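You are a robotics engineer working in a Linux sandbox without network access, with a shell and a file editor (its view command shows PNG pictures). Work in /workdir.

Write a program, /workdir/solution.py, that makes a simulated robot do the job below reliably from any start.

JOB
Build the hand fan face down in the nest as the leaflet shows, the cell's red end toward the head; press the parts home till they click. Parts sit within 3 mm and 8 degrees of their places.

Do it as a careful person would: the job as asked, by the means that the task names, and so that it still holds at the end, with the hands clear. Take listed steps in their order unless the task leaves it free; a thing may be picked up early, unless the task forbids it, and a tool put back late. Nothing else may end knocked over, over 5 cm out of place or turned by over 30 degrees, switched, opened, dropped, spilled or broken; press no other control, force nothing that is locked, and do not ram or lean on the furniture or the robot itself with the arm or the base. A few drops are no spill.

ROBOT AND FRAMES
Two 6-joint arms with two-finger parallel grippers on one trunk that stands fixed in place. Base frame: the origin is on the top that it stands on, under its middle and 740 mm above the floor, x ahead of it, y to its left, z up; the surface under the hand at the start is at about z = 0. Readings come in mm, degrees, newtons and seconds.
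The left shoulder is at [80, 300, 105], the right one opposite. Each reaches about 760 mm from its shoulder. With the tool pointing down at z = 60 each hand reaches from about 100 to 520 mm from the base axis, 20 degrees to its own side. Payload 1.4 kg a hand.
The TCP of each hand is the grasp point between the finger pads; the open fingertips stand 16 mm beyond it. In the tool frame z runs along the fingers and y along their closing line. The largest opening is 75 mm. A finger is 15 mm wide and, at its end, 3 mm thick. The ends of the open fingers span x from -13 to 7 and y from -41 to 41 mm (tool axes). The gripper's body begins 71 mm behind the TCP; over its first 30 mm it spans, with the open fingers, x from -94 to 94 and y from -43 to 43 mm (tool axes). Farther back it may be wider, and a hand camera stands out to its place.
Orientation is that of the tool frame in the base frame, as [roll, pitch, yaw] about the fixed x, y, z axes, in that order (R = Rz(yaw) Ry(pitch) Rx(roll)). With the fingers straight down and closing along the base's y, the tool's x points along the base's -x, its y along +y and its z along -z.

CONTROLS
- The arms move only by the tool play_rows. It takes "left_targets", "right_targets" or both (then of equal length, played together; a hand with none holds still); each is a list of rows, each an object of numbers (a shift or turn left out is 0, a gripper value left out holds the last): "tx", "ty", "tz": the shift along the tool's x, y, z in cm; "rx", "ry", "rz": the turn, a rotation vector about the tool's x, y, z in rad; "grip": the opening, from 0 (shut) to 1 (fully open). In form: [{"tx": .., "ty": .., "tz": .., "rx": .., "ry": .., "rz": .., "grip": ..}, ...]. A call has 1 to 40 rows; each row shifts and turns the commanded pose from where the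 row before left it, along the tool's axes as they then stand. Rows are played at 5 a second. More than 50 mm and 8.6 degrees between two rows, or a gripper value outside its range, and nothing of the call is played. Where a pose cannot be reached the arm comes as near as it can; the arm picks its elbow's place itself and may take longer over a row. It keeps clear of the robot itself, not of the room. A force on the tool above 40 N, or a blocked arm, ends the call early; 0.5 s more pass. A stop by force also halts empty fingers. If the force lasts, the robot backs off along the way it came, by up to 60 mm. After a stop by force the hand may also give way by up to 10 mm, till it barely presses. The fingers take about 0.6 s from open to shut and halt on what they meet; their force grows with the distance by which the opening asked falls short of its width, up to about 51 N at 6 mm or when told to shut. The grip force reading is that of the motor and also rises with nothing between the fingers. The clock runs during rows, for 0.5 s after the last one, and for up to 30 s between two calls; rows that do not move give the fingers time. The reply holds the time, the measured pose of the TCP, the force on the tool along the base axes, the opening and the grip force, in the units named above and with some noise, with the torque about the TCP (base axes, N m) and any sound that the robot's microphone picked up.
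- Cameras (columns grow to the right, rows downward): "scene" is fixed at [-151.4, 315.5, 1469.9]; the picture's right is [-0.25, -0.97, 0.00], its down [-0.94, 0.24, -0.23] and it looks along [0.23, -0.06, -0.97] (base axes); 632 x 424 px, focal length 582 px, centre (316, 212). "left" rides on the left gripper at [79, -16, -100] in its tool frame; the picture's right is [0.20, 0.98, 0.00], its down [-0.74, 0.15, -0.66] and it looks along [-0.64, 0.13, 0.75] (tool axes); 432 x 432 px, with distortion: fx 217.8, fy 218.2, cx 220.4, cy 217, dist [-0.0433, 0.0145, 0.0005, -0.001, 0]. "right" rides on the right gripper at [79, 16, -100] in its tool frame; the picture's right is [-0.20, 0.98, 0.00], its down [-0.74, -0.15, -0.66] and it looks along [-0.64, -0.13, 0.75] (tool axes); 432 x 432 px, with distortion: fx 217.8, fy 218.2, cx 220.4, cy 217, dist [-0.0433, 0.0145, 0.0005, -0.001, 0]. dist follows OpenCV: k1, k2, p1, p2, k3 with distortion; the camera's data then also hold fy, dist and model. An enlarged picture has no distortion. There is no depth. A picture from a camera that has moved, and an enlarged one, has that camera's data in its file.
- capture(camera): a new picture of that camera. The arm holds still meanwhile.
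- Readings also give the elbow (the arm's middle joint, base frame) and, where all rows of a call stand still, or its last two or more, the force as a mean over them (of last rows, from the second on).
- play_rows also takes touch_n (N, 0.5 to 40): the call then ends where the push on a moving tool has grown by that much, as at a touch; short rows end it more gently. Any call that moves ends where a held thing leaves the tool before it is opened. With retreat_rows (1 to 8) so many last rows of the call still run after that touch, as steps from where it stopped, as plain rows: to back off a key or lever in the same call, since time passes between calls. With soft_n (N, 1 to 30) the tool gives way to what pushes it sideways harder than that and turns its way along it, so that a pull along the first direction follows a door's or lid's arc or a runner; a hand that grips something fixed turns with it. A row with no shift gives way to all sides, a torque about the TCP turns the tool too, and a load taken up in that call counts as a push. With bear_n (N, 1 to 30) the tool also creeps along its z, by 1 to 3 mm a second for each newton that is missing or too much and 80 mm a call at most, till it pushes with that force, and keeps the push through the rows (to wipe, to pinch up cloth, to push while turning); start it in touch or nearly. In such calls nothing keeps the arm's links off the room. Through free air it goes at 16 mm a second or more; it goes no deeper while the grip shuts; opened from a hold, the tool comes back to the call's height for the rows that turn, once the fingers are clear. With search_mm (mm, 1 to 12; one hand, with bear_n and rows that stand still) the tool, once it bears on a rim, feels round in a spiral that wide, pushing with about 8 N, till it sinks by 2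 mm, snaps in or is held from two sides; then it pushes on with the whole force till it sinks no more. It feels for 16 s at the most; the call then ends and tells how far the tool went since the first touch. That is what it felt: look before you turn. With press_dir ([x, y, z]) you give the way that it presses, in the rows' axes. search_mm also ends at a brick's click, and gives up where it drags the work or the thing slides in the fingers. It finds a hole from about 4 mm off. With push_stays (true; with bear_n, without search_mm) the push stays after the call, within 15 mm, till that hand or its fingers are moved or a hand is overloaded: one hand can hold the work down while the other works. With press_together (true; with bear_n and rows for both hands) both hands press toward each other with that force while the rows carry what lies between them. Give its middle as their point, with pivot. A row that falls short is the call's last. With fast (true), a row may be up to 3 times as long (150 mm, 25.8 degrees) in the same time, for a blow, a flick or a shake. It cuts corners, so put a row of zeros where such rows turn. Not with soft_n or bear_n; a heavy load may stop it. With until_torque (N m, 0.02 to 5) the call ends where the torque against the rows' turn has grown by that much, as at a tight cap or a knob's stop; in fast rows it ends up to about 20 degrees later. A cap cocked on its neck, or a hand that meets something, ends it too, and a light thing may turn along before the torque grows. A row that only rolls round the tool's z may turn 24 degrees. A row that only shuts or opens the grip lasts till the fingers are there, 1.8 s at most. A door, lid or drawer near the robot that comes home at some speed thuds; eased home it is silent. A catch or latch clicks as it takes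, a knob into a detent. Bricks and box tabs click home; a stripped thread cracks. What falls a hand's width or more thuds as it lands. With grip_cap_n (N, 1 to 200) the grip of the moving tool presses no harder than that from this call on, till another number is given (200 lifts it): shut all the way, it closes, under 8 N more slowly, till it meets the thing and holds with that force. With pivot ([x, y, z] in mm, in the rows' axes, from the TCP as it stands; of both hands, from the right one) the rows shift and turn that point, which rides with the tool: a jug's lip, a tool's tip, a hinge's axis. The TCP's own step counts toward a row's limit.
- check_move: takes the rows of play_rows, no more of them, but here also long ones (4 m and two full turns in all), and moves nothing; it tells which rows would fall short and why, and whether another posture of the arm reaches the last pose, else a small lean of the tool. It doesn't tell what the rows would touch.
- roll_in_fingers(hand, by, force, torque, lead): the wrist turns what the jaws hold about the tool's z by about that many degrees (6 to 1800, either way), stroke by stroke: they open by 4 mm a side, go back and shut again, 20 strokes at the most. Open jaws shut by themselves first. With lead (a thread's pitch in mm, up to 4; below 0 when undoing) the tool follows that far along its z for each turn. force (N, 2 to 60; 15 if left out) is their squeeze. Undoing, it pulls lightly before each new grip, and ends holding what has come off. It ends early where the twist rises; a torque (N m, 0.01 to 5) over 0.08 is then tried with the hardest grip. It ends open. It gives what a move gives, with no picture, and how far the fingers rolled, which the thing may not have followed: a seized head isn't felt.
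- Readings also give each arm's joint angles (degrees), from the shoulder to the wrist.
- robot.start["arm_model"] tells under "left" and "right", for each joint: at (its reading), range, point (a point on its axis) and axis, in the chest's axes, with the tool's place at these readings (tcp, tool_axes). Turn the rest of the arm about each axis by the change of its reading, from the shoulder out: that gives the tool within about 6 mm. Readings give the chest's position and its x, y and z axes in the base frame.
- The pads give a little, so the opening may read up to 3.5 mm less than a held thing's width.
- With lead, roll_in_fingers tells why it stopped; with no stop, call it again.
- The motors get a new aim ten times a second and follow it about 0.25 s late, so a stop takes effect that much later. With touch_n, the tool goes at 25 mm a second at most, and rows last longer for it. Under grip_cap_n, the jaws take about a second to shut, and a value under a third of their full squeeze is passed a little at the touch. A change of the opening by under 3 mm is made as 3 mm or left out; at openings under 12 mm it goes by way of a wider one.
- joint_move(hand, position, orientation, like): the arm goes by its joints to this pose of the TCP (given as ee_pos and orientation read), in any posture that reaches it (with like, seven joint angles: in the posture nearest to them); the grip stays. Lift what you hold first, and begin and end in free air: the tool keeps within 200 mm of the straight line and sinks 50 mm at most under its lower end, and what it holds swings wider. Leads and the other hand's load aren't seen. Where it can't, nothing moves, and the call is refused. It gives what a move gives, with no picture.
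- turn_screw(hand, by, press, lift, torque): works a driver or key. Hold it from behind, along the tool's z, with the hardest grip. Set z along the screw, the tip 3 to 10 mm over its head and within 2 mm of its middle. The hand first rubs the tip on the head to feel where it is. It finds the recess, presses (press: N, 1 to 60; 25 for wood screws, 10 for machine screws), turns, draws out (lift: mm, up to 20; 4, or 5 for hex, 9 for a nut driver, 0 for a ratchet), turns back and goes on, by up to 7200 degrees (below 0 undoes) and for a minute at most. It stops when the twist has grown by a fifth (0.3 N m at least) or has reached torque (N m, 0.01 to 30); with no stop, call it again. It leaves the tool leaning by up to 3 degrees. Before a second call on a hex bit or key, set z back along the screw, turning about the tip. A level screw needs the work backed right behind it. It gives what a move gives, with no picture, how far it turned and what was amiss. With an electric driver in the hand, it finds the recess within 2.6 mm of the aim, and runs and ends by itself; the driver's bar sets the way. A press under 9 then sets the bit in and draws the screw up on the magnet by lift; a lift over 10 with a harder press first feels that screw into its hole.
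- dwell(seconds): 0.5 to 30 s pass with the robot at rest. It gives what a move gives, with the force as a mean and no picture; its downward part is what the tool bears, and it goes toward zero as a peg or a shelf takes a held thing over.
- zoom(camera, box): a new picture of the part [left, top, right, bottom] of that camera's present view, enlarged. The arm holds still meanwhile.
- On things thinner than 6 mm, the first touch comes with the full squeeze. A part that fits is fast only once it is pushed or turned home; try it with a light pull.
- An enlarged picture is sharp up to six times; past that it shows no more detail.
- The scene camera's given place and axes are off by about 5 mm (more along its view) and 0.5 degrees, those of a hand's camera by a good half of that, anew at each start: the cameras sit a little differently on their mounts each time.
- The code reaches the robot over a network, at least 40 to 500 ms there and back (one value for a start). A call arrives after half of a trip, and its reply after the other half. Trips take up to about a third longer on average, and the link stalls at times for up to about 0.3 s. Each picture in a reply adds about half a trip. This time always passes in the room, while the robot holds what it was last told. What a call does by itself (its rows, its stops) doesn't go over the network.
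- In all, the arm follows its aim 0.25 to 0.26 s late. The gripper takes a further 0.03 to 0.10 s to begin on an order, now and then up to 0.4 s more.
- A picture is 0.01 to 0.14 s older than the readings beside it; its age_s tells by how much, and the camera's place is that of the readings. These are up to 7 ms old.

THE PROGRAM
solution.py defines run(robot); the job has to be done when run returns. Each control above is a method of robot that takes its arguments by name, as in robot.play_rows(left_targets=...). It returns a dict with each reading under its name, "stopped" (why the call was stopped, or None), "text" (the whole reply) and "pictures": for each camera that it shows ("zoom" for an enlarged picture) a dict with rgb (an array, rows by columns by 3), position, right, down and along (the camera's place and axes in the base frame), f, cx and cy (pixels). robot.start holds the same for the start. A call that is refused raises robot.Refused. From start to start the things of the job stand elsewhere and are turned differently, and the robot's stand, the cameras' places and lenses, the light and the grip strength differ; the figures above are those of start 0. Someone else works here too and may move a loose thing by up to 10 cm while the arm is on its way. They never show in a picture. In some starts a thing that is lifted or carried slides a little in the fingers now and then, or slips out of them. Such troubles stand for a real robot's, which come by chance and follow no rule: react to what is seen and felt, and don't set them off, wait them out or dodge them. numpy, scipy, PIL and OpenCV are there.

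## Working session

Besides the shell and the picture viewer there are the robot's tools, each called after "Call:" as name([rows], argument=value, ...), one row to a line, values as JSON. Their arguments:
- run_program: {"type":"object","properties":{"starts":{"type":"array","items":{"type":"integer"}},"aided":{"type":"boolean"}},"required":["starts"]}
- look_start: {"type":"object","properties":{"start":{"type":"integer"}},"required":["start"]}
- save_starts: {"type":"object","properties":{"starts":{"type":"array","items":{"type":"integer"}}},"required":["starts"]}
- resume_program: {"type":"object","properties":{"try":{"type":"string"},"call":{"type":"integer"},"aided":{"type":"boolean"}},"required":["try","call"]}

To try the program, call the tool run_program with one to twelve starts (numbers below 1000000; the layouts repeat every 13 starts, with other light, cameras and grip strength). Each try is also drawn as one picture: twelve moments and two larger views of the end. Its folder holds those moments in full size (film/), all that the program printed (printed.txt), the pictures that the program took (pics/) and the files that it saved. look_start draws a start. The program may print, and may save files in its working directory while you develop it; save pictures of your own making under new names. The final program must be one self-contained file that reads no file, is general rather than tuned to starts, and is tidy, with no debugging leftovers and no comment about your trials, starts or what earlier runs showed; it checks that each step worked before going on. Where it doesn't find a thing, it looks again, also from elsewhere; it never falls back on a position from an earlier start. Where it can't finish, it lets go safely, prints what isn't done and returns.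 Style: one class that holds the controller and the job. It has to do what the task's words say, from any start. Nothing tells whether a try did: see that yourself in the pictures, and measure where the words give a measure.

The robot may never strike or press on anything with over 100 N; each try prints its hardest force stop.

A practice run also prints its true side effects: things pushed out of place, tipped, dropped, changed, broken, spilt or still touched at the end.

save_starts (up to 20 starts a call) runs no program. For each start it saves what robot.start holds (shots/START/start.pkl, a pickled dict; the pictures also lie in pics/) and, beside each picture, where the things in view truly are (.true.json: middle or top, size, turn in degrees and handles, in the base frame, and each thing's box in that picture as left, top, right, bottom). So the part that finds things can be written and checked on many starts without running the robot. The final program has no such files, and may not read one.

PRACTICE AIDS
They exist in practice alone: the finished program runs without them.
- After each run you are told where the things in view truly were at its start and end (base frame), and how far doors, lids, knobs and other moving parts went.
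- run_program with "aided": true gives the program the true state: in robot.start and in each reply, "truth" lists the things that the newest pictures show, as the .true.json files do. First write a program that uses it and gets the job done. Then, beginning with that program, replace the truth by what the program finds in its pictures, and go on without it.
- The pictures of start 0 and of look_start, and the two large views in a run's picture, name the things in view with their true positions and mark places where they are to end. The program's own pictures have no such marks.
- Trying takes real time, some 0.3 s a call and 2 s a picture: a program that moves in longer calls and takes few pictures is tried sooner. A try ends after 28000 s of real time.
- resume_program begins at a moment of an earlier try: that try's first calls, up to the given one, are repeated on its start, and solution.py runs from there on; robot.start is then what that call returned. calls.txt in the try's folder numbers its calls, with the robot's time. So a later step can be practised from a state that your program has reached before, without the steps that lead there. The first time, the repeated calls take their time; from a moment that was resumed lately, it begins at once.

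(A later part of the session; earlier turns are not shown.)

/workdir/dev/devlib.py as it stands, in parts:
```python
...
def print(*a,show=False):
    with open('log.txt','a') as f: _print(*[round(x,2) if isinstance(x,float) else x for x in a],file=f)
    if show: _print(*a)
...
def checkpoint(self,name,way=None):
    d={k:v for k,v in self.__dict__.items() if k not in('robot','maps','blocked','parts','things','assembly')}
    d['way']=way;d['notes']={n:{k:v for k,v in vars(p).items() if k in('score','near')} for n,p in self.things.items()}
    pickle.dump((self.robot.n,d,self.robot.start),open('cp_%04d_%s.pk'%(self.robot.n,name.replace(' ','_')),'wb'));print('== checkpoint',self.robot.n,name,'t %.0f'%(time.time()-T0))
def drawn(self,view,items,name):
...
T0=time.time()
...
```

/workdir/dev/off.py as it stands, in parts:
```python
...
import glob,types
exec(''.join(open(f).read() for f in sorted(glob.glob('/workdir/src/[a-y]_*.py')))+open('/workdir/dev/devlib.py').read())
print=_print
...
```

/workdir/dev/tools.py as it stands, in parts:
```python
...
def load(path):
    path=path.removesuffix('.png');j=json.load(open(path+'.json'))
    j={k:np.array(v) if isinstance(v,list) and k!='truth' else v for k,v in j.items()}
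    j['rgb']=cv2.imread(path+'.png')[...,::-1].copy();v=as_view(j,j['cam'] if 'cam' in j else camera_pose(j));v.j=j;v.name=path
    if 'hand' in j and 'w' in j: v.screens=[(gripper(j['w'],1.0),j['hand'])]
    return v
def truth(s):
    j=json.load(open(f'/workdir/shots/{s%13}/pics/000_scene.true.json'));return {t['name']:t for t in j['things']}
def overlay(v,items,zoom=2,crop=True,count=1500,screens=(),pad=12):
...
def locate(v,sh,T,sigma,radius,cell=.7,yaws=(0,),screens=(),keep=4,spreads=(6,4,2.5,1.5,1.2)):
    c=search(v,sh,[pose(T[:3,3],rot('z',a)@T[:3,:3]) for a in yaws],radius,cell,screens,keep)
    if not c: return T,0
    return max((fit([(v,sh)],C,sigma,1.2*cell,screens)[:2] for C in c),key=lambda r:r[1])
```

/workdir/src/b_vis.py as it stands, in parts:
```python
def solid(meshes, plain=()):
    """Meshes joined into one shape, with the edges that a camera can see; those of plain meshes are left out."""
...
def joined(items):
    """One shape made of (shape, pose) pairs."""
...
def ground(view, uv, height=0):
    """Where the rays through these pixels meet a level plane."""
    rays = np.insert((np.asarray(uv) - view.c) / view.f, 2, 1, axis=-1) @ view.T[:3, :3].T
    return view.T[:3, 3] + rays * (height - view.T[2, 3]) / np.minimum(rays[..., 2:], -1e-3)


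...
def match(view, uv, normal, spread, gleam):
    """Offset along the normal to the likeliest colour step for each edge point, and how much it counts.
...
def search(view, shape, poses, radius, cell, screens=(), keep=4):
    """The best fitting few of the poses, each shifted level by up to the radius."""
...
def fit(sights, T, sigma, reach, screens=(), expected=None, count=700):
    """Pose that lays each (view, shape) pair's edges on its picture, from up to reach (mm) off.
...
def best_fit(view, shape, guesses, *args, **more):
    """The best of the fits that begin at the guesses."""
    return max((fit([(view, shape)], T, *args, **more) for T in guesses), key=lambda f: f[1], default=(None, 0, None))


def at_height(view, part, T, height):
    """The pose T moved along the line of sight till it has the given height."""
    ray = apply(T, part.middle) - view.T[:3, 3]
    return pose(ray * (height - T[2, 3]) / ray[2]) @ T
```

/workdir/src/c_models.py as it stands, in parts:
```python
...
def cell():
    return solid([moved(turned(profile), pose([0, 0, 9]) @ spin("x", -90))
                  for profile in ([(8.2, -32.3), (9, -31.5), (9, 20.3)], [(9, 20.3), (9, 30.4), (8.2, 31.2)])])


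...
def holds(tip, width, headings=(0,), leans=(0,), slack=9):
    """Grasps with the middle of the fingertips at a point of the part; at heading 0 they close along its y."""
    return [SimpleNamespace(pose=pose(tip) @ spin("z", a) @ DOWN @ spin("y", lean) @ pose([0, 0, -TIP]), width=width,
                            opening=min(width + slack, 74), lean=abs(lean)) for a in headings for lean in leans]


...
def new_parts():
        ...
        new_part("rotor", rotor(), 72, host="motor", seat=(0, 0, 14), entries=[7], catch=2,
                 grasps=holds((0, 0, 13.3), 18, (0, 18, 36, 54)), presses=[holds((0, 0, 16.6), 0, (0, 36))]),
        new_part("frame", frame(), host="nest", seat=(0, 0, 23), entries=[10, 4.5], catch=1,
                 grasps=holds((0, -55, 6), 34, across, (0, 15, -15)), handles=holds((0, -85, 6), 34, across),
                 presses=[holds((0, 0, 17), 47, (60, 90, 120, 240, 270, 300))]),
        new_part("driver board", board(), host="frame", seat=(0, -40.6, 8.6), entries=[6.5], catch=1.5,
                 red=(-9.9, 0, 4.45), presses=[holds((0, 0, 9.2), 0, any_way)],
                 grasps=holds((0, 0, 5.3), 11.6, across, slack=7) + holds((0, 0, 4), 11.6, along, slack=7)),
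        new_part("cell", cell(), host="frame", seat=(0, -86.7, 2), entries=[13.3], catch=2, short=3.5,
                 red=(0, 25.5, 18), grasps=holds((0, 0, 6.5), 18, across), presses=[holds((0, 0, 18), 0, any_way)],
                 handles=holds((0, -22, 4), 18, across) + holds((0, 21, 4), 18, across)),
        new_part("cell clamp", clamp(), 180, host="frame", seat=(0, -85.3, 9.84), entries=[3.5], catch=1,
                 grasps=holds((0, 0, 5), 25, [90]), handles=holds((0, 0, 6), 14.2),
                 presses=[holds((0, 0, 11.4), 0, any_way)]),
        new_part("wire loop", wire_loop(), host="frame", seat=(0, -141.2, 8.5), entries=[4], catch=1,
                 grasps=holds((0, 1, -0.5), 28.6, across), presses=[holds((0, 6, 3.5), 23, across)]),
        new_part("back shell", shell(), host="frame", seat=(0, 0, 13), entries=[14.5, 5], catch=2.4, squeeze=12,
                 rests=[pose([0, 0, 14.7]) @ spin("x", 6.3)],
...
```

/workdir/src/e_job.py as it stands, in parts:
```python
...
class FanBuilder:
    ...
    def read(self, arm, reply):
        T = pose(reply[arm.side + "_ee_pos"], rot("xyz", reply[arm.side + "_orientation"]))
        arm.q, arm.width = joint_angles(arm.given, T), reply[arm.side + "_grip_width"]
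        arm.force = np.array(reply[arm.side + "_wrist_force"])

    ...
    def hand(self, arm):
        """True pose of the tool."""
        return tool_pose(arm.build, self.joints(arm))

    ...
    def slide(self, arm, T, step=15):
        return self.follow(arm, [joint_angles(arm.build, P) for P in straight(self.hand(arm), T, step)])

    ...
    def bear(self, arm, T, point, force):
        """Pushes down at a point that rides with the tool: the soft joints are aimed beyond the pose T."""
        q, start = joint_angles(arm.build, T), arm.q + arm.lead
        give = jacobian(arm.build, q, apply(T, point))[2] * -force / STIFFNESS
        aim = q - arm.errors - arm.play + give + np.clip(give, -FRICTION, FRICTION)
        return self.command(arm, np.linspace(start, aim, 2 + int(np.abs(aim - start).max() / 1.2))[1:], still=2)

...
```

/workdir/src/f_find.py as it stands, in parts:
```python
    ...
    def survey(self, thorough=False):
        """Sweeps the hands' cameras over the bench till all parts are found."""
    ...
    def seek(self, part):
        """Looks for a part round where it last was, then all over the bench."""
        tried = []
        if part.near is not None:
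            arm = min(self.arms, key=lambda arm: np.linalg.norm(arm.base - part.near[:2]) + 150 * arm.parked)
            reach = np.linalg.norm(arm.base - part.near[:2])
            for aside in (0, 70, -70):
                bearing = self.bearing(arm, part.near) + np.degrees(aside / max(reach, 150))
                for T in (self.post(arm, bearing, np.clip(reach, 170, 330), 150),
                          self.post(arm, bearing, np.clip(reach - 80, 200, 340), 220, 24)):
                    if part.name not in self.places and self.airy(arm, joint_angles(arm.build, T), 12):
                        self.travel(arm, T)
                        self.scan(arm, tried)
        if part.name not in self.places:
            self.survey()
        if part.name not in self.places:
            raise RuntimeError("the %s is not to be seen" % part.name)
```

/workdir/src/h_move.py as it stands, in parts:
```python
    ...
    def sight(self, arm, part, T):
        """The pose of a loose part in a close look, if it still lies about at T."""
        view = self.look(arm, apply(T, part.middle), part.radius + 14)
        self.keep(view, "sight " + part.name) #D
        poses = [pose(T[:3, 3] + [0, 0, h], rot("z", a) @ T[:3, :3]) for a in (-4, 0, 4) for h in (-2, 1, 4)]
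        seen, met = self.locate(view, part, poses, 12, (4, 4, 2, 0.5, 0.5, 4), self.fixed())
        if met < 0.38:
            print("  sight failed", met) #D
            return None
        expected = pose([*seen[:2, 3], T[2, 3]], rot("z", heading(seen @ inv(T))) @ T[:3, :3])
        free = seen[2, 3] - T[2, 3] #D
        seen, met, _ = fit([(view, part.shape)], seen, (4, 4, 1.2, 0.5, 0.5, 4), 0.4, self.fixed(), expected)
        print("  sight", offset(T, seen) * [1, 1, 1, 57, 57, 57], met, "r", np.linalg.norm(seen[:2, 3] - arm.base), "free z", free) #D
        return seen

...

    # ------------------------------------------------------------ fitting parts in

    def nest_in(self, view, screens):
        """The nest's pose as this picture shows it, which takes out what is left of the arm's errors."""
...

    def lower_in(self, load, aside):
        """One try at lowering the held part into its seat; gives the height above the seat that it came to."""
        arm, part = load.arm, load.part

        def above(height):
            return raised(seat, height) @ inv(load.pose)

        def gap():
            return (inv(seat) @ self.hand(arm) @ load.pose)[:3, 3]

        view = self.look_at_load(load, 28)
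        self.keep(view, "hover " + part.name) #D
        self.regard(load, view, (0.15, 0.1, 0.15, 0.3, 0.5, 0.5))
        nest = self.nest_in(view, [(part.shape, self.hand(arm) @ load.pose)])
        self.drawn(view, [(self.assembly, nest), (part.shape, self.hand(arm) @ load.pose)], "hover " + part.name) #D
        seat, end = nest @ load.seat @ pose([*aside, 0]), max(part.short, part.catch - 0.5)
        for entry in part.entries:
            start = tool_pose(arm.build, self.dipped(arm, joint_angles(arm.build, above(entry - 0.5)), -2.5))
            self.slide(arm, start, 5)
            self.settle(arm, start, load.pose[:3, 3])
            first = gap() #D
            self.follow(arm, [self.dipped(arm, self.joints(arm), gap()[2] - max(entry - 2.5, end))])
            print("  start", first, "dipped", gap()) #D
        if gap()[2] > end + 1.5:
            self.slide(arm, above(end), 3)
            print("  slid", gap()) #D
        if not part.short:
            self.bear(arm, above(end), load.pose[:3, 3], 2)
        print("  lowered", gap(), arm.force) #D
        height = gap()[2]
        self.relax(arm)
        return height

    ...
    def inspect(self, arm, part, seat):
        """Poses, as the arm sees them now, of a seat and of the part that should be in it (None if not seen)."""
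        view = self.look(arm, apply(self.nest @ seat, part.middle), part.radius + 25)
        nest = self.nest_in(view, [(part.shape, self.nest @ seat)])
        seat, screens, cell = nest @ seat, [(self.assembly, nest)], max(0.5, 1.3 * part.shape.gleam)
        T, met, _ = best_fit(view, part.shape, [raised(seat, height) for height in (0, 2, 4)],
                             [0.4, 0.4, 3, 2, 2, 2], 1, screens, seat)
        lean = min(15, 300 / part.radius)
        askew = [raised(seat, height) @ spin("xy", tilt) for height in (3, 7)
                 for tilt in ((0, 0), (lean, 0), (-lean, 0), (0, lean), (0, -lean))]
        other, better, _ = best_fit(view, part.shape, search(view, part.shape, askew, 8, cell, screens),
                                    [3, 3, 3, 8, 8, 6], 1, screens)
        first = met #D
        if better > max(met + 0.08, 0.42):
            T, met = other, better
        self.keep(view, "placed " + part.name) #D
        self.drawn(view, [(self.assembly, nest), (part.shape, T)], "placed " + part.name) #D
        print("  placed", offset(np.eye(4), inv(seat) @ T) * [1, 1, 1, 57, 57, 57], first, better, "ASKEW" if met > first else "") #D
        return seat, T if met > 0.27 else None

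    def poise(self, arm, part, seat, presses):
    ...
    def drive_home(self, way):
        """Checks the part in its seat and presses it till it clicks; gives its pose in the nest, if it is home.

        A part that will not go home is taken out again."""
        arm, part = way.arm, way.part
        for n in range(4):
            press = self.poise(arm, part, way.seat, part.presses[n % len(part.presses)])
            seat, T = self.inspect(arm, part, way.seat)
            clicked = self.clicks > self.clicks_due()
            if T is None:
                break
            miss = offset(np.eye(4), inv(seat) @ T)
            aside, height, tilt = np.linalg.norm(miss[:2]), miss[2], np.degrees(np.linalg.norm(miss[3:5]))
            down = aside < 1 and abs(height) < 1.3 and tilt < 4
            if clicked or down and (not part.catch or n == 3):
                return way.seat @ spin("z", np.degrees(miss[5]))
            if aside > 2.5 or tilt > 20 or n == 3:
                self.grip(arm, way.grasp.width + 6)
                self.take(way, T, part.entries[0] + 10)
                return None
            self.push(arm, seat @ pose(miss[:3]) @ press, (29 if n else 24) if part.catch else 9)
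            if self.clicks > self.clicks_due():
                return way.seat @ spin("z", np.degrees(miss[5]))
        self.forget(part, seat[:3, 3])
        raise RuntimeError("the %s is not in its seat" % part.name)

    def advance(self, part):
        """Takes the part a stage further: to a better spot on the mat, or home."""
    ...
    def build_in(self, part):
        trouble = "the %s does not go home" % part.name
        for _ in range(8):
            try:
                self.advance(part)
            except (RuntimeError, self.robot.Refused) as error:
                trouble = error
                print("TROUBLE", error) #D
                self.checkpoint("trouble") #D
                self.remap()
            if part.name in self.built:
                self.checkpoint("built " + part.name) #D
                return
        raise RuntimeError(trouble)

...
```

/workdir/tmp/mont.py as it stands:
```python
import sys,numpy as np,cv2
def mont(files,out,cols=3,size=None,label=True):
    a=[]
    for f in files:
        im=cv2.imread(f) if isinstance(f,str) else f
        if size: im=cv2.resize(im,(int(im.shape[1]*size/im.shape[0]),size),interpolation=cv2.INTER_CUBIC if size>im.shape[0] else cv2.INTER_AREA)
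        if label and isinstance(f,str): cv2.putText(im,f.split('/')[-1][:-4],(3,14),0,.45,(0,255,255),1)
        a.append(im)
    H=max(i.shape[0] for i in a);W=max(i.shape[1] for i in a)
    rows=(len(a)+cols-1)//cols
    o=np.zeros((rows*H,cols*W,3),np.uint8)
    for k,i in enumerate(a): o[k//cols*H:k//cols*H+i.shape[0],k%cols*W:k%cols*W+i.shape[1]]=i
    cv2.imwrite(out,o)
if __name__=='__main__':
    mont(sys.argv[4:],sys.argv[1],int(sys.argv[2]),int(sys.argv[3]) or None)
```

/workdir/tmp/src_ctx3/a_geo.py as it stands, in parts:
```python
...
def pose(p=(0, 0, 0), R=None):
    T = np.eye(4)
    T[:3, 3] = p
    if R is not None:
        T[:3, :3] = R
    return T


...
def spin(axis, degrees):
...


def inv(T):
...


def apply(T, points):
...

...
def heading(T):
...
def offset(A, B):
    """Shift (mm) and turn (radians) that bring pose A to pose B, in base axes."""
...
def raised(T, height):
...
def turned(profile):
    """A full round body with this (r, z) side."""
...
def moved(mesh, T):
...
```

View /workdir/tmp/m.jpg

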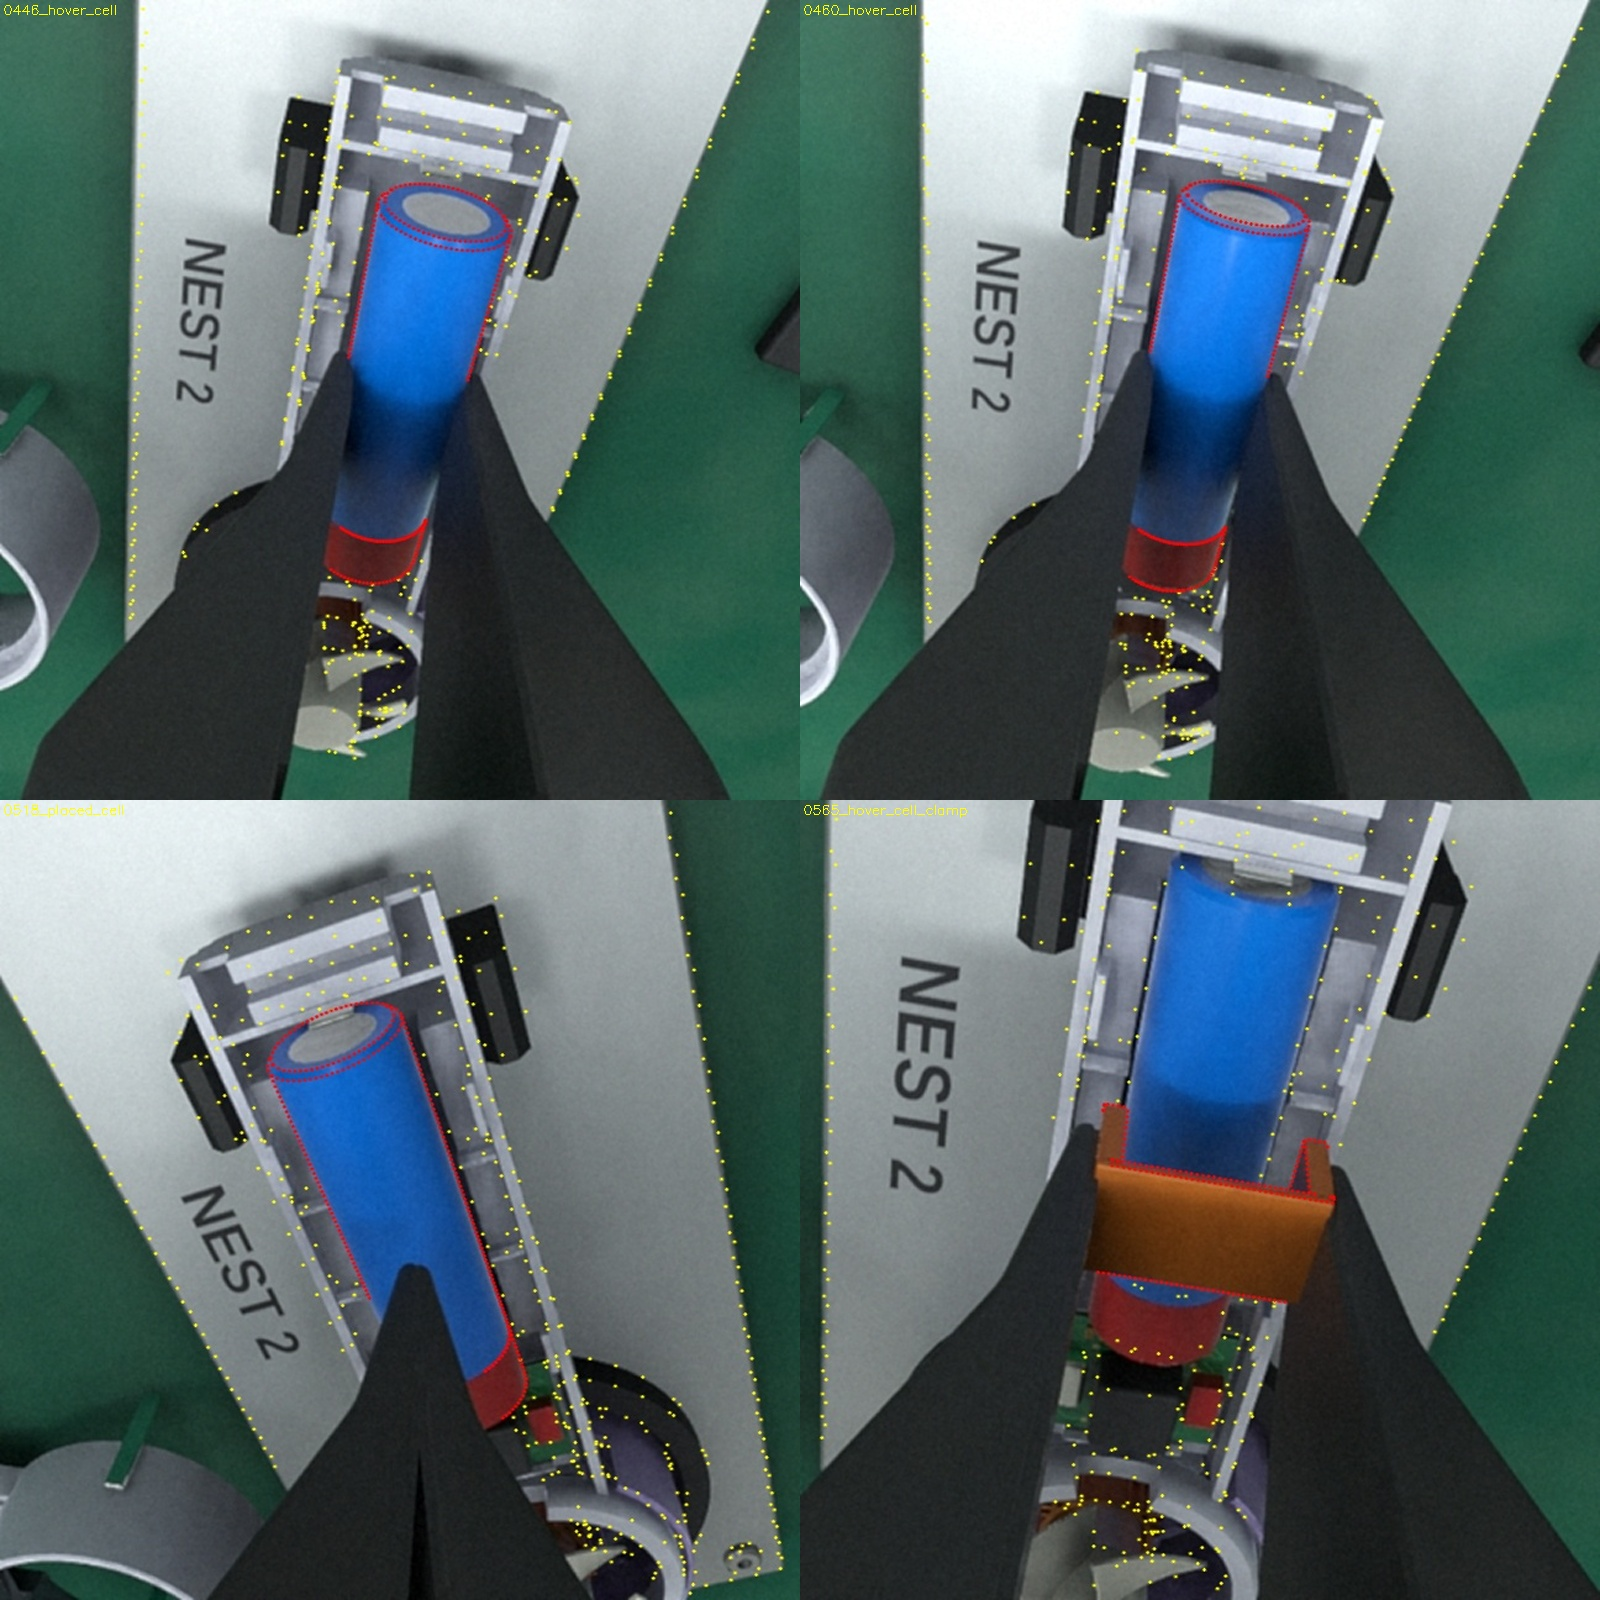

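```bash
cd /workdir && cat dev/tools.py; ls runs/031_start8/my | awk 'NR>40' | tr '\n' ' '
```

```text
import json,glob,sys,pickle,inspect,os,time
for _f in sorted(glob.glob('/workdir/src/[a-d]_*.py')): exec(open(_f).read())
sys.path.insert(0,'/workdir/tmp')
from mont import mont
np.set_printoptions(precision=2,suppress=True,linewidth=170)
def load(path):
    path=path.removesuffix('.png');j=json.load(open(path+'.json'))
    j={k:np.array(v) if isinstance(v,list) and k!='truth' else v for k,v in j.items()}
    j['rgb']=cv2.imread(path+'.png')[...,::-1].copy();v=as_view(j,j['cam'] if 'cam' in j else camera_pose(j));v.j=j;v.name=path
    if 'hand' in j and 'w' in j: v.screens=[(gripper(j['w'],1.0),j['hand'])]
    return v
def truth(s):
    j=json.load(open(f'/workdir/shots/{s%13}/pics/000_scene.true.json'));return {t['name']:t for t in j['things']}
def overlay(v,items,zoom=2,crop=True,count=1500,screens=(),pad=12):
    uvs=[]
    for sh,T in items:
        e,s=visible(v,sh,T,[i for i in items if i[0] is not sh]+list(screens),count); uvs.append(project(v,apply(T,on_edges(sh,e,s)[0])))
    uv=np.vstack(uvs);lo=np.zeros(2);hi=v.size
    if crop and len(uv): lo=np.maximum(uv.min(0)-pad,0).astype(int);hi=np.minimum(uv.max(0)+pad,v.size).astype(int)
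    lo=np.int32(lo);im=v.rgb[lo[1]:hi[1],lo[0]:hi[0],::-1]
    if zoom>20: zoom=zoom/max(im.shape[:2])
    im=cv2.resize(im,None,fx=zoom,fy=zoom,interpolation=cv2.INTER_CUBIC)
    for k,uv in enumerate(uvs):
        for p in (uv-lo+.5)*zoom-.5: cv2.circle(im,tuple(np.int32(p*16)),14,[(0,0,255),(0,255,255),(255,0,255),(255,255,0)][k%4],-1,cv2.LINE_AA,4)
    return im
def rectify(v,T,x0,x1,y0,y1,px=10,grid=5):
    X,Y=np.meshgrid(np.arange(x0,x1,1/px),np.arange(y1,y0,-1/px))
    uv=project(v,apply(T,np.stack([X,Y,0*X],-1))).astype(np.float32)
    im=cv2.remap(v.rgb,uv[...,0],uv[...,1],cv2.INTER_CUBIC)[...,::-1].copy();g=im.copy()
    for x in range(int(np.ceil(x0/grid))*grid,int(x1)+1,grid):
        u=int(round((x-x0)*px));cv2.line(g,(u,0),(u,9999),(0,255,255),1);cv2.putText(im,str(x),(u+1,10),0,.35,(0,0,255),1)
    for y in range(int(np.ceil(y0/grid))*grid,int(y1)+1,grid):
        u=int(round((y1-y)*px));cv2.line(g,(0,u),(9999,u),(0,255,255),1);cv2.putText(im,str(y),(0,u-2),0,.35,(0,0,255),1)
    return cv2.addWeighted(im,.75,g,.25,0)
def truepose(t,z=None):
    return pose(np.array(t['centre'])*[1,1,0]+[0,0,t['foot_top_z'][0] if z is None else z],rot('z',t['yaw']))
_solid=solid
def solid(m,plain=()): return _solid(*m) if isinstance(m,tuple) else _solid(m,plain)
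def defaults(f): return {k:float(p.default) for k,p in inspect.signature(f).parameters.items()}
def bundle(build,P,data,free,spreads=(3,2,1.5,1.2,1.2),psig=1.0,count=1500):
    """data: list of dict(v,T,sigma,screens,T0); joint fit of params and poses"""
    P=dict(P);P0=dict(P);n=len(free)
    for d in data:d.setdefault('T0',d['T'].copy())
    for spread in spreads:
        sh=solid(build(**P));dV=[(solid(build(**(P|{k:P[k]+.01}))).V-sh.V)/.01 for k in free]
        H=np.eye(n)/psig**2;b=np.array([P0[k]-P[k] for k in free])/psig**2;back=[]
        for d in data:
            v=d['v'];d['T'],d['q'],_=fit([(v,sh)],d['T'],d['sigma'],spread/pixels_per_mm(v,d['T'][:3,3]),d.get('screens',()),d['T0'],count);T=d['T']
            e,s=visible(v,sh,T,d.get('screens',()),count)
            if len(e)<10:continue
            X,al=on_edges(sh,e,s);X=apply(T,X);uv,nm=lines(v,X,al@T[:3,:3].T);off,w=match(v,uv,nm,spread,sh.gleam*pixels_per_mm(v,T[:3,3]));w=w/(spread**2+2*off**2)
            J=slopes(v,X,nm,T[:3,3]);E=sh.edges[e]
            K=np.stack([((D[E[:,0]]*(1-s[:,None])+D[E[:,1]]*s[:,None])@T[:3,:3].T*J[:,:3]).sum(1) for D in dV],1)
            firm=np.linalg.inv(spread_of(d['sigma']))
            A=firm+J.T@(J*w[:,None]);a=J.T@(off*w)+firm@offset(T,d['T0']);B=J.T@(K*w[:,None])
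            H+=K.T@(K*w[:,None])-B.T@np.linalg.solve(A,B);b+=K.T@(off*w)-B.T@np.linalg.solve(A,a);back.append((d,A,a,B))
        st=np.linalg.solve(H,b)
        for k,x in zip(free,st):P[k]+=x
        for d,A,a,B in back: d['T']=nudged(d['T'],np.linalg.solve(A,a-B@st))
    sd=np.sqrt(np.diag(np.linalg.inv(H)))
    print(' '.join(f'{k}={P[k]:.2f}'+(f'(±{s:.2f})' if s>.08 else '')+',' for k,s in zip(free,sd)));print('q',np.array([d['q'] for d in data]))
    return P
def locate(v,sh,T,sigma,radius,cell=.7,yaws=(0,),screens=(),keep=4,spreads=(6,4,2.5,1.5,1.2)):
    c=search(v,sh,[pose(T[:3,3],rot('z',a)@T[:3,:3]) for a in yaws],radius,cell,screens,keep)
    if not c: return T,0
    return max((fit([(v,sh)],C,sigma,1.2*cell,screens)[:2] for C in c),key=lambda r:r[1])
0081_blob.json 0081_blob.png 0083_wide.json 0083_wide.png 0085_wide.json 0085_wide.png 0086_blob.json 0086_blob.png 0087_blob.json 0087_blob.png 0089_wide.json 0089_wide.png 0090_blob.json 0090_blob.png 0093_sight_front_housing.json 0093_sight_front_housing.png 0103_held_front_housing.json 0103_held_front_housing.png 0113_sight_front_housing.json 0113_sight_front_housing.png 0121_held_front_housing.json 0121_held_front_housing.png 0123_hover_front_housing.json 0123_hover_front_housing.png 0141_placed_front_housing.json 0141_placed_front_housing.png 0144_sight_cooler_tile.json 0144_sight_cooler_tile.png 0153_held_cooler_tile.json 0153_held_cooler_tile.png 0155_hover_cooler_tile.json 0155_hover_cooler_tile.png 0168_placed_cooler_tile.json 0168_placed_cooler_tile.png 0171_sight_heat_sink.json 0171_sight_heat_sink.png 0179_held_heat_sink.json 0179_held_heat_sink.png 0189_sight_heat_sink.json 0189_sight_heat_sink.png 0202_held_heat_sink.json 0202_held_heat_sink.png 0204_hover_heat_sink.json 0204_hover_heat_sink.png 0220_placed_heat_sink.json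 0220_placed_heat_sink.png 0231_sight_motor.json 0231_sight_motor.png 0241_held_motor.json 0241_held_motor.png 0251_sight_motor.json 0251_sight_motor.png 0263_held_motor.json 0263_held_motor.png 0265_hover_motor.json 0265_hover_motor.png 0280_placed_motor.json 0280_placed_motor.png 0291_sight_rotor.json 0291_sight_rotor.png 0301_held_rotor.json 0301_held_rotor.png 0303_hover_rotor.json 0303_hover_rotor.png 0321_placed_rotor.json 0321_placed_rotor.png 0335_sight_frame.json 0335_sight_frame.png 0341_held_frame.json 0341_held_frame.png 0343_hover_frame.json 0343_hover_frame.png 0360_placed_frame.json 0360_placed_frame.png 0372_sight_driver_board.json 0372_sight_driver_board.png 0383_held_driver_board.json 0383_held_driver_board.png 0385_hover_driver_board.json 0385_hover_driver_board.png 0403_placed_driver_board.json 0403_placed_driver_board.png 0415_sight_cell.json 0415_sight_cell.png 0424_held_cell.json 0424_held_cell.png 0434_sight_cell.json 0434_sight_cell.png 0444_held_cell.json 0444_held_cell.png 0446_hover_cell.json 0446_hover_cell.png 0460_hover_cell.json 0460_hover_cell.png 0467_hover_cell.json 0467_hover_cell.png 0481_hover_cell.json 0481_hover_cell.png 0492_hover_cell.json 0492_hover_cell.png 0506_hover_cell.json 0506_hover_cell.png 0518_placed_cell.json 0518_placed_cell.png 0529_sight_cell_clamp.json 0529_sight_cell_clamp.png 0541_held_cell_clamp.json 0541_held_cell_clamp.png 0551_sight_cell_clamp.json 0551_sight_cell_clamp.png 0563_held_cell_clamp.json 0563_held_cell_clamp.png 0565_hover_cell_clamp.json 0565_hover_cell_clamp.png 0577_placed_cell_clamp.json 0577_placed_cell_clamp.png 0588_sight_wire_loop.json 0588_sight_wire_loop.png 0596_held_wire_loop.json 0596_held_wire_loop.png 0598_hover_wire_loop.json 0598_hover_wire_loop.png 0610_placed_wire_loop.json 0610_placed_wire_loop.png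 0624_sight_back_shell.json 0624_sight_back_shell.png 0632_held_back_shell.json 0632_held_back_shell.png 0634_hover_back_shell.json 0634_hover_back_shell.png 0653_placed_back_shell.json 0653_placed_back_shell.png 0667_sight_grille.json 0667_sight_grille.png 0679_held_grille.json 0679_held_grille.png 0681_hover_grille.json 0681_hover_grille.png 0698_placed_grille.json 0698_placed_grille.png 0702_sight_trim_ring.json 0702_sight_trim_ring.png 0713_held_trim_ring.json 0713_held_trim_ring.png 0724_sight_trim_ring.json 0724_sight_trim_ring.png 0735_held_trim_ring.json 0735_held_trim_ring.png 0737_hover_trim_ring.json 0737_hover_trim_ring.png 0747_placed_trim_ring.json 0747_placed_trim_ring.png 
```

```bash
cd /workdir && cat > tmp/c1.py <<'E'
exec(open('dev/tools.py').read())
sh=cell();ims=[]
for n in ('0415_sight_cell','0434_sight_cell'):
    v=load('runs/031_start8/my/'+n)
    c=ground(v,v.size/2,9)
    best=None
    for a in range(0,360,10):
        pass
    T,m=locate(v,sh,pose([*c[:2],0]),(4,4,5,.5,.5,5),15,.9,yaws=range(0,360,5),keep=6)
    print(T[:3,3],heading(T),m)
    im=overlay(v,[(sh,T)],zoom=900,count=300);cv2.imwrite(f'tmp/c_{n}.png',im);ims.append(f'tmp/c_{n}.png')
mont('tmp/m.jpg',2,900,ims)
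E
python3 tmp/c1.py; cat tmp/mont.py
```

```text
[136.04 368.53   2.99] -79.67927325536365 0.752283105632876
[219.72 488.05   3.42] 30.448519591843464 0.7595443142215378
import sys,numpy as np,cv2
def mont(files,out,cols=3,size=None,label=True):
    a=[]
    for f in files:
        im=cv2.imread(f) if isinstance(f,str) else f
        if size: im=cv2.resize(im,(int(im.shape[1]*size/im.shape[0]),size),interpolation=cv2.INTER_CUBIC if size>im.shape[0] else cv2.INTER_AREA)
        if label and isinstance(f,str): cv2.putText(im,f.split('/')[-1][:-4],(3,14),0,.45,(0,255,255),1)
        a.append(im)
    H=max(i.shape[0] for i in a);W=max(i.shape[1] for i in a)
    rows=(len(a)+cols-1)//cols
    o=np.zeros((rows*H,cols*W,3),np.uint8)
    for k,i in enumerate(a): o[k//cols*H:k//cols*H+i.shape[0],k%cols*W:k%cols*W+i.shape[1]]=i
    cv2.imwrite(out,o)
if __name__=='__main__':
    mont(sys.argv[4:],sys.argv[1],int(sys.argv[2]),int(sys.argv[3]) or None)[ WARN:0@1.160] global loadsave.cpp:275 findDecoder imread_('t'): can't open/read file: check file path/integrity
Traceback (most recent call last):
  File "/workdir/tmp/c1.py", line 12, in <module>
    mont('tmp/m.jpg',2,900,ims)
    ~~~~^^^^^^^^^^^^^^^^^^^^^^^
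  File "/workdir/tmp/mont.py", line 6, in mont
    if size: im=cv2.resize(im,(int(im.shape[1]*size/im.shape[0]),size),interpolation=cv2.INTER_CUBIC if size>im.shape[0] else cv2.INTER_AREA)
                                   ^^^^^^^^
AttributeError: 'NoneType' object has no attribute 'shape'
```

View /workdir/tmp/m.jpg

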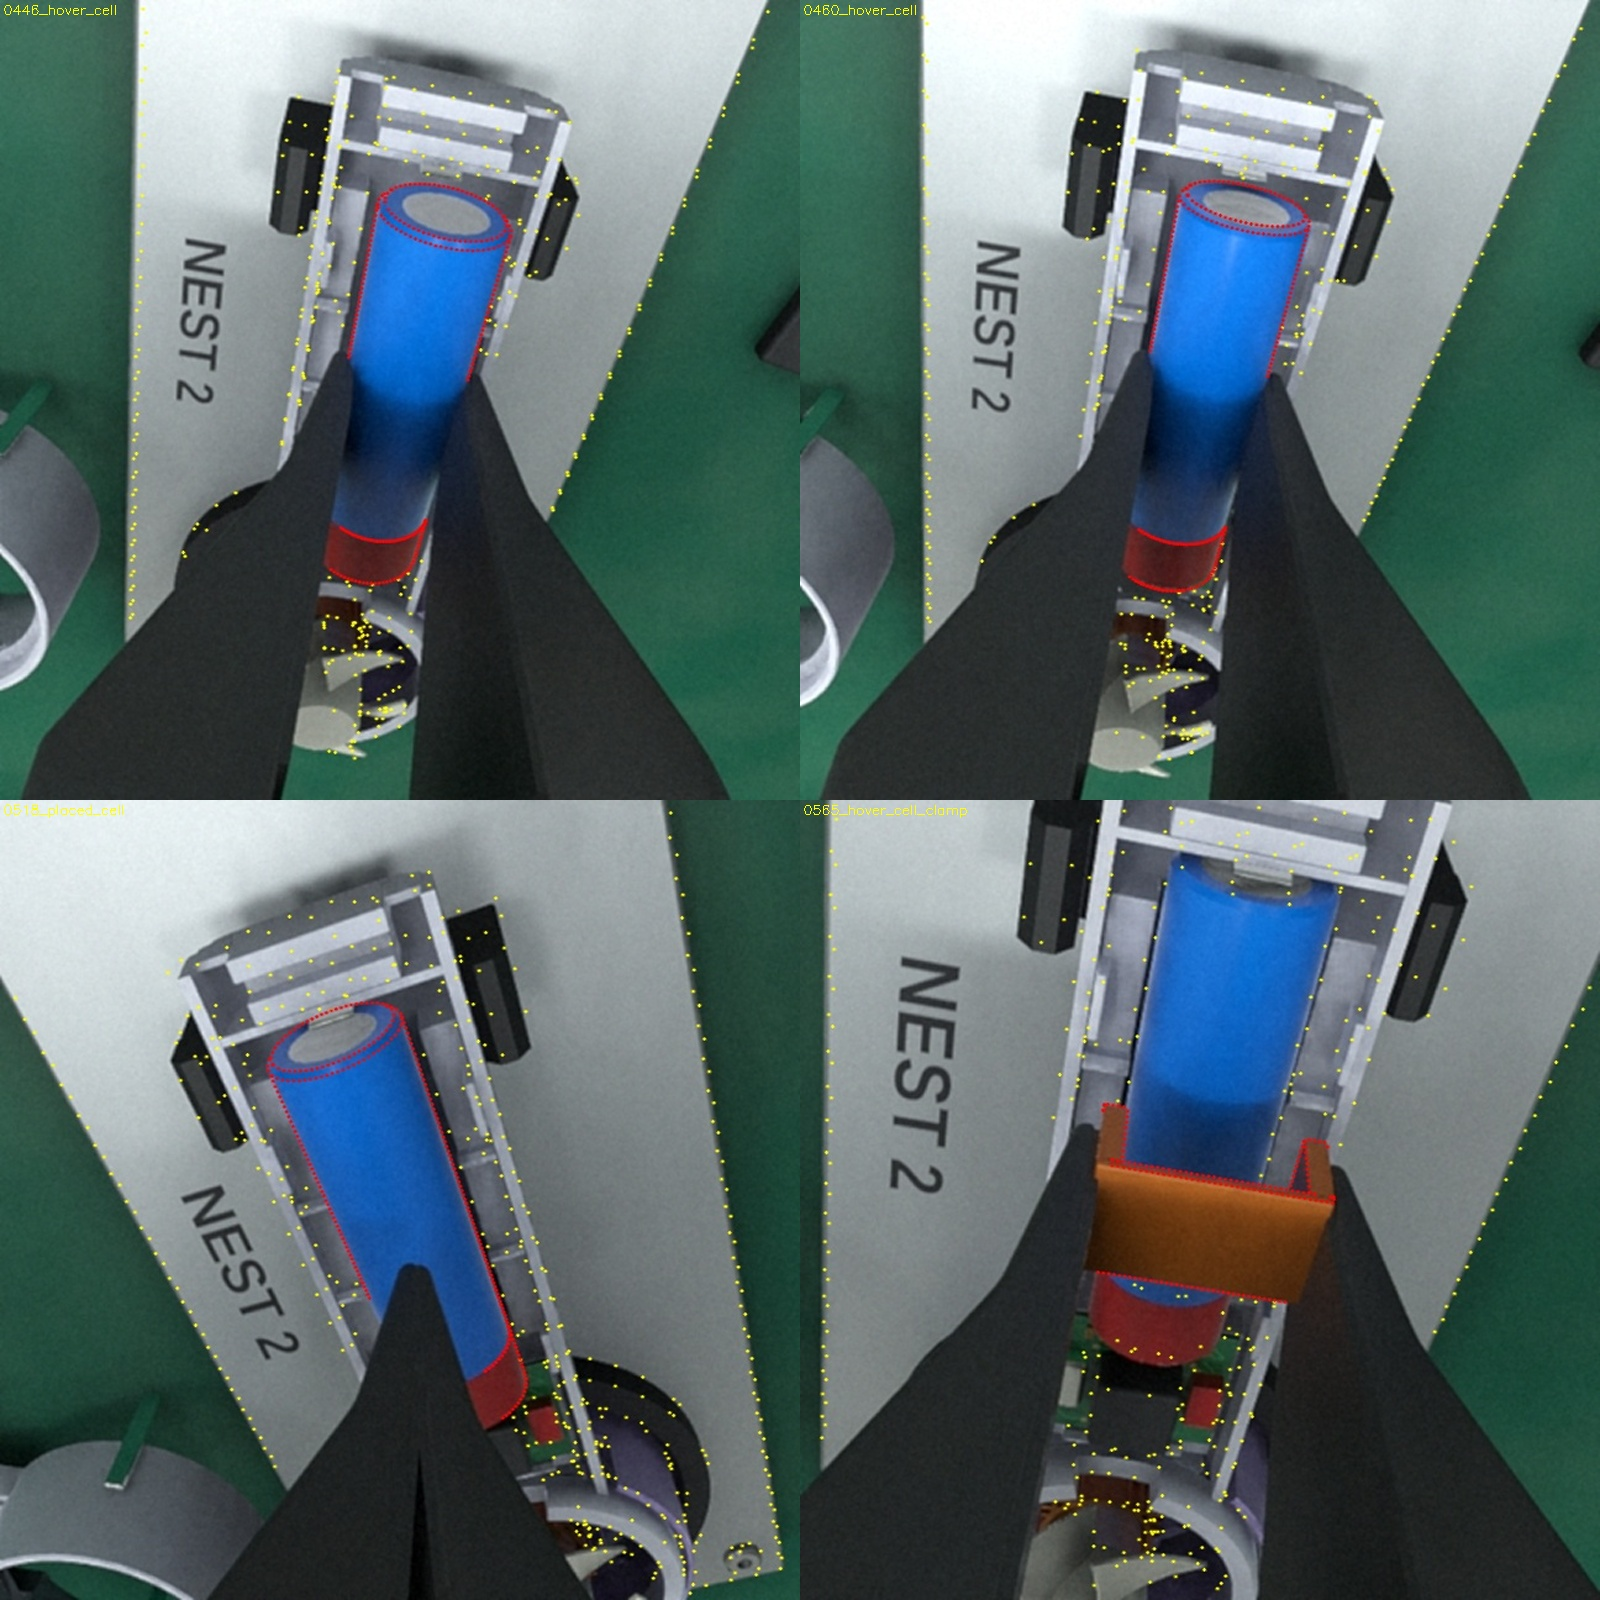

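```bash
cd /workdir && python3 tmp/mont.py tmp/m.jpg 2 600 tmp/c_0415_sight_cell.png tmp/c_0434_sight_cell.png
```

```text
(no output)
```

View /workdir/tmp/m.jpg

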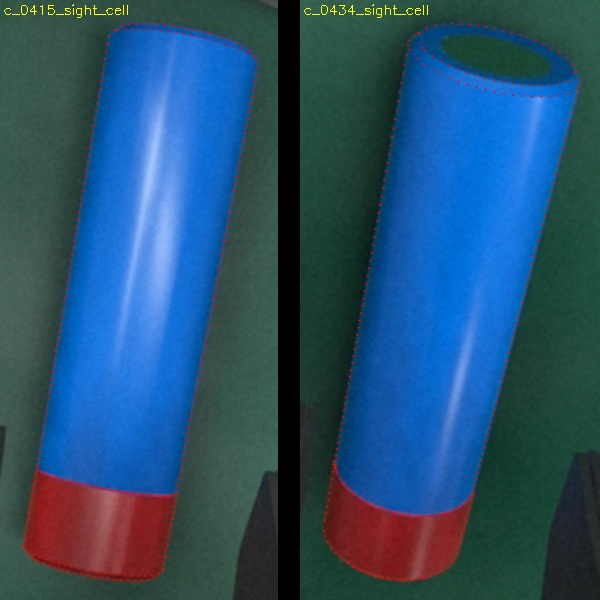

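```bash
cd /workdir && cat > tmp/c2.py <<'E'
exec(open('dev/tools.py').read())
seen={}
for s in range(13):
    for n,t in truth(s).items():
        if n not in seen: seen[n]=t
for n,t in seen.items():
    if 'carton' not in n: print(n,{k:v for k,v in t.items() if k in('size','foot_top_z')})
for p in new_parts(): print(p.name,p.shape.V.max(0)-p.shape.V.min(0))
E
python3 tmp/c2.py; grep -h -B0 "free z" runs/0[23]*/log.txt | wc -l
```

```text
front housing {'size': [59.0, 59.0, 26.0], 'foot_top_z': [0.0, 26.0]}
ceramic cooler tile {'size': [20.0, 20.0, 4.0], 'foot_top_z': [14.0, 18.0]}
round grille {'size': [54.0, 54.0, 13.0], 'foot_top_z': [0.0, 13.0]}
copper heat sink {'size': [20.0, 20.0, 9.0], 'foot_top_z': [0.0, 9.0]}
small motor {'size': [15.0, 15.0, 21.0], 'foot_top_z': [0.0, 15.0]}
small rotor {'size': [39.0, 39.0, 17.0], 'foot_top_z': [0.0, 17.0]}
bare frame {'size': [54.0, 157.0, 17.0], 'foot_top_z': [0.0, 17.0]}
driver board {'size': [26.0, 22.0, 10.0], 'foot_top_z': [14.0, 24.0]}
banded cell {'size': [18.0, 65.0, 18.0], 'foot_top_z': [0.0, 18.0]}
cell clamp {'size': [25.0, 14.0, 12.0], 'foot_top_z': [0.0, 12.0]}
open back shell {'size': [62.0, 160.0, 45.0], 'foot_top_z': [-14.0, 49.0]}
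trim ring {'size': [59.0, 59.0, 11.0], 'foot_top_z': [0.0, 11.0]}
hand fan leaflet {'size': [420.0, 193.0, 265.0], 'foot_top_z': [0.0, 265.0]}
parts pallet {'size': [150.0, 56.0, 16.0], 'foot_top_z': [0.0, 16.0]}
wire loop {'size': [31.0, 33.0, 4.0], 'foot_top_z': [13.0, 18.0]}
front housing [58.99 59.   26.  ]
cooler tile [20.1 20.1  3.7]
heat sink [20. 20.  9.]
motor [14.94 14.94 20.7 ]
rotor [38.49 38.4  15.75]
frame [ 54.   157.45  16.  ]
driver board [26.  22.   9.2]
cell [18.  63.5 18. ]
cell clamp [25.  14.2 11.4]
wire loop [25.8 29.4  0.2]
back shell [ 61.3 160.   45.2]
grille [54.  54.  11.6]
trim ring [59.  59.  10.8]
41
```

```bash
cd /workdir && python3 - <<'E'
import re
def sub(f,a,b):
    s=open(f).read();assert s.count(a)==1,(f,a,s.count(a));open(f,'w').write(s.replace(a,b))
sub('src/c_models.py','''    return solid([moved(turned(profile), pose([0, 0, 9]) @ spin("x", -90))
                  for profile in ([(8.2, -32.3), (9, -31.5), (9, 20.3)], [(9, 20.3), (9, 30.4), (8.2, 31.2)])])''',
'''    halves = [(8.4, -32.45), (9.2, -31.65), (9.2, 21.3)], [(9.2, 21.3), (9.2, 31.65), (8.4, 32.45)]
    return solid([moved(turned(profile), pose([0, 0, 9.2]) @ spin("x", -90)) for profile in halves])''')
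sub('src/c_models.py','''seat=(0, -86.7, 2), entries=[13.3], catch=2, short=3.5,
                 red=(0, 25.5, 18), grasps=holds((0, 0, 6.5), 18, across), presses=[holds((0, 0, 18), 0, any_way)],''',
'''seat=(0, -86.75, 2), entries=[13], catch=5,
                 red=(0, 26.5, 18.4), grasps=holds((0, 0, 7), 18, across), presses=[holds((0, 0, 18.4), 0, any_way)],''')
sub('src/h_move.py',open('src/h_move.py').read().split('    # ------------------------------------------------------------ fitting parts in\n\n')[1].split('    def lower_in')[0],
'''    def seat_in(self, view, part, seat, screens):
        """Poses of the nest and of a seat in it as this picture shows them, whatever is left of the arm's errors."""
        middle = pose(apply(inv(self.nest), ground(view, view.size / 2, 30)))
        shape = joined([(self.assembly, inv(middle))])
        expected = self.nest @ middle
        guesses = [expected] + search(view, shape, [raised(expected, h) for h in (-2, 0, 2)], 5, 0.7, screens, keep=2)
        T, met, _ = best_fit(view, shape, guesses, [1.5, 1.5, 1, 0.25, 0.25, 0.4], 1, screens, expected, 2500)
        print("  nest", offset(expected, T) * [1, 1, 1, 57, 57, 57], met) #D
        nest_pose = work = T @ inv(middle)
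        if part.host != "nest":
            parts = joined([(self.things[name].shape, inv(middle) @ P) for name, P in self.built.items() if name != "nest"])
            before = T #D
            T, met, _ = fit([(view, parts)], T, [0.5, 0.5, 0.2, 0.1, 0.1, 0.7], 0.7, screens, count=2000)
            print("  work", offset(before, T) * [1, 1, 1, 57, 57, 57], met) #D
            work = T @ inv(middle)
        return nest_pose, work @ seat

''')
sub('src/h_move.py','''        nest = self.nest_in(view, [(part.shape, self.hand(arm) @ load.pose)])
''','''        nest, seat = self.seat_in(view, part, load.seat @ pose([*aside, 0]), [(part.shape, self.hand(arm) @ load.pose)])
''')
sub('src/h_move.py','''        seat, end = nest @ load.seat @ pose([*aside, 0]), max(part.short, part.catch - 0.5)
''','''        end = max(part.short, part.catch - 0.5)
''')
sub('src/h_move.py','''        if gap()[2] > end + 1.5:
            self.slide(arm, above(end), 3)
            print("  slid", gap()) #D
        if not part.short:
            self.bear(arm, above(end), load.pose[:3, 3], 2)
''','''        height = np.inf
        while end + 1.5 < gap()[2] < height - 1:
            height = gap()[2]
            self.slide(arm, above(max(end, height - 4.5)), 3)
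            print("  slid", gap()) #D
        if not part.short and gap()[2] < end + 3:
            self.bear(arm, above(end), load.pose[:3, 3], 2)
''')
sub('src/h_move.py','''        nest = self.nest_in(view, [(part.shape, self.nest @ seat)])
        seat, screens, cell = nest @ seat, [(self.assembly, nest)], max(0.5, 1.3 * part.shape.gleam)
''','''        nest, seat = self.seat_in(view, part, seat, [(part.shape, self.nest @ seat)])
        screens, cell = [(self.assembly, nest)], max(0.5, 1.3 * part.shape.gleam)
''')
sub('src/h_move.py','''        return seat, T if met > 0.27 else None
''','''        if T[2, 3] < seat[2, 3]:
            T = at_height(view, part, T, seat[2, 3])
        return seat, T if met > 0.27 else None
''')
sub('src/h_move.py','down = aside < 1 and abs(height) < 1.3 and tilt < 4','down = aside < 1.8 and height < 1.8 and tilt < 5')
sub('src/h_move.py','''        for _ in range(8):
            try:
                self.advance(part)
''','''        part.searches = 0
        for _ in range(8):
            try:
                self.advance(part)
''')
sub('src/f_find.py','''        if part.name not in self.places:
            self.survey()
''','''        if part.name not in self.places and part.searches < 2:
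            part.searches += 1
            self.survey()
''')
sub('dev/devlib.py',"'t %.0f'%(time.time()-T0))","'t %.0f cpu %.0f'%(time.time()-T0,time.process_time()))")
E
cat > dev/sm.py <<'E'
# sm.py runs/NNN* : compact summary of logs
import sys,re
for d in sys.argv[1:]:
    L=[l.rstrip() for l in open(d+'/log.txt') if 'settle' not in l]
    out=[];cur=[];last=''
    for l in L:
        s=l.strip()
        if s.startswith('plan'): cur.append(('R' if 'relay' in s else 'D')+s.split()[-4][0]+('' if float(s.split()[-2])>.4 else '(%s)'%s.split()[-2]))
        elif s.startswith('lowered'): cur.append('L%.0f'%float(re.findall(r'-?\d+\.\d*',s)[2]))
        elif s.startswith('push'): cur.append('P'+s.split()[1])
        elif 'SLID' in s: cur.append('SLID'+s[s.index('['):s.index(']')+1].replace('  ',' '))
        elif 'ASKEW' in s: cur.append('ASKEW'+s[s.index('['):s.index(']')+1].replace('  ',' '))
        elif s.startswith('TROUBLE'): cur.append('<<'+s[8:]+'>>')
        elif s.startswith('sight failed'): cur.append('nosight')
        elif s.startswith('#'): cur.append('*' if s.endswith('heard: snap') else '{'+s[:150]+'}')
        elif s.startswith('== checkpoint'):
            last=s
            m=re.match(r'== checkpoint (\d+) (built .*|ready|surveyed) t',s)
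            if m: out.append(m[2].replace('built ','').split()[-1]+'@'+m[1]+':'+''.join(c if c=='*' else ' '+c for c in cur));cur=[]
        elif re.match(r'Stopped|Not built|The |Traceback|\w+Error',s): cur.append('!!'+s[:120])
    print('##',d,last[last.find(' t '):]);print(' | '.join(out+[' '.join(cur)]))
E
python3 dev/sm.py runs/031_start8; ./mk dev/full.py
```

```text
## runs/031_start8  t 1542
ready@45: | surveyed@90: | housing@141: Rl Dl L-1 | tile@168: Dl L5 | sink@228: Rl Dl L1* P14 | motor@288: Rl SLID[-1.59 0.25 1.96 0.27 -0.25 0.1 ] Dl L2* P14 | rotor@332: Dl L0* P14 | frame@369: Dl L-0* P19 | board@412: Dl L1* P14 | cell@526: Rl Dl L12 SLID[-1.2  0.18 0.62 -0.53 -5.64 0.27] L7 SLID[ -1.92 -0.04 -0.77 -0.06 -12.01  0.38] L8 L7 L8 L7 ASKEW[ 0.47 0.68 7.04 -1.56 -8.  0.47]* P14 | clamp@585: Rl Dl SLID[ 0.69 0.43 -2.19 -0.79 0.2 -0.21] L-1* P14 | loop@621: Dl L2* P24 | shell@664: Dl L-0* P24 | grille@698: Dl L-1 | ring@758: Rr Dl L1* P24 | !!The fan is built.
built
```

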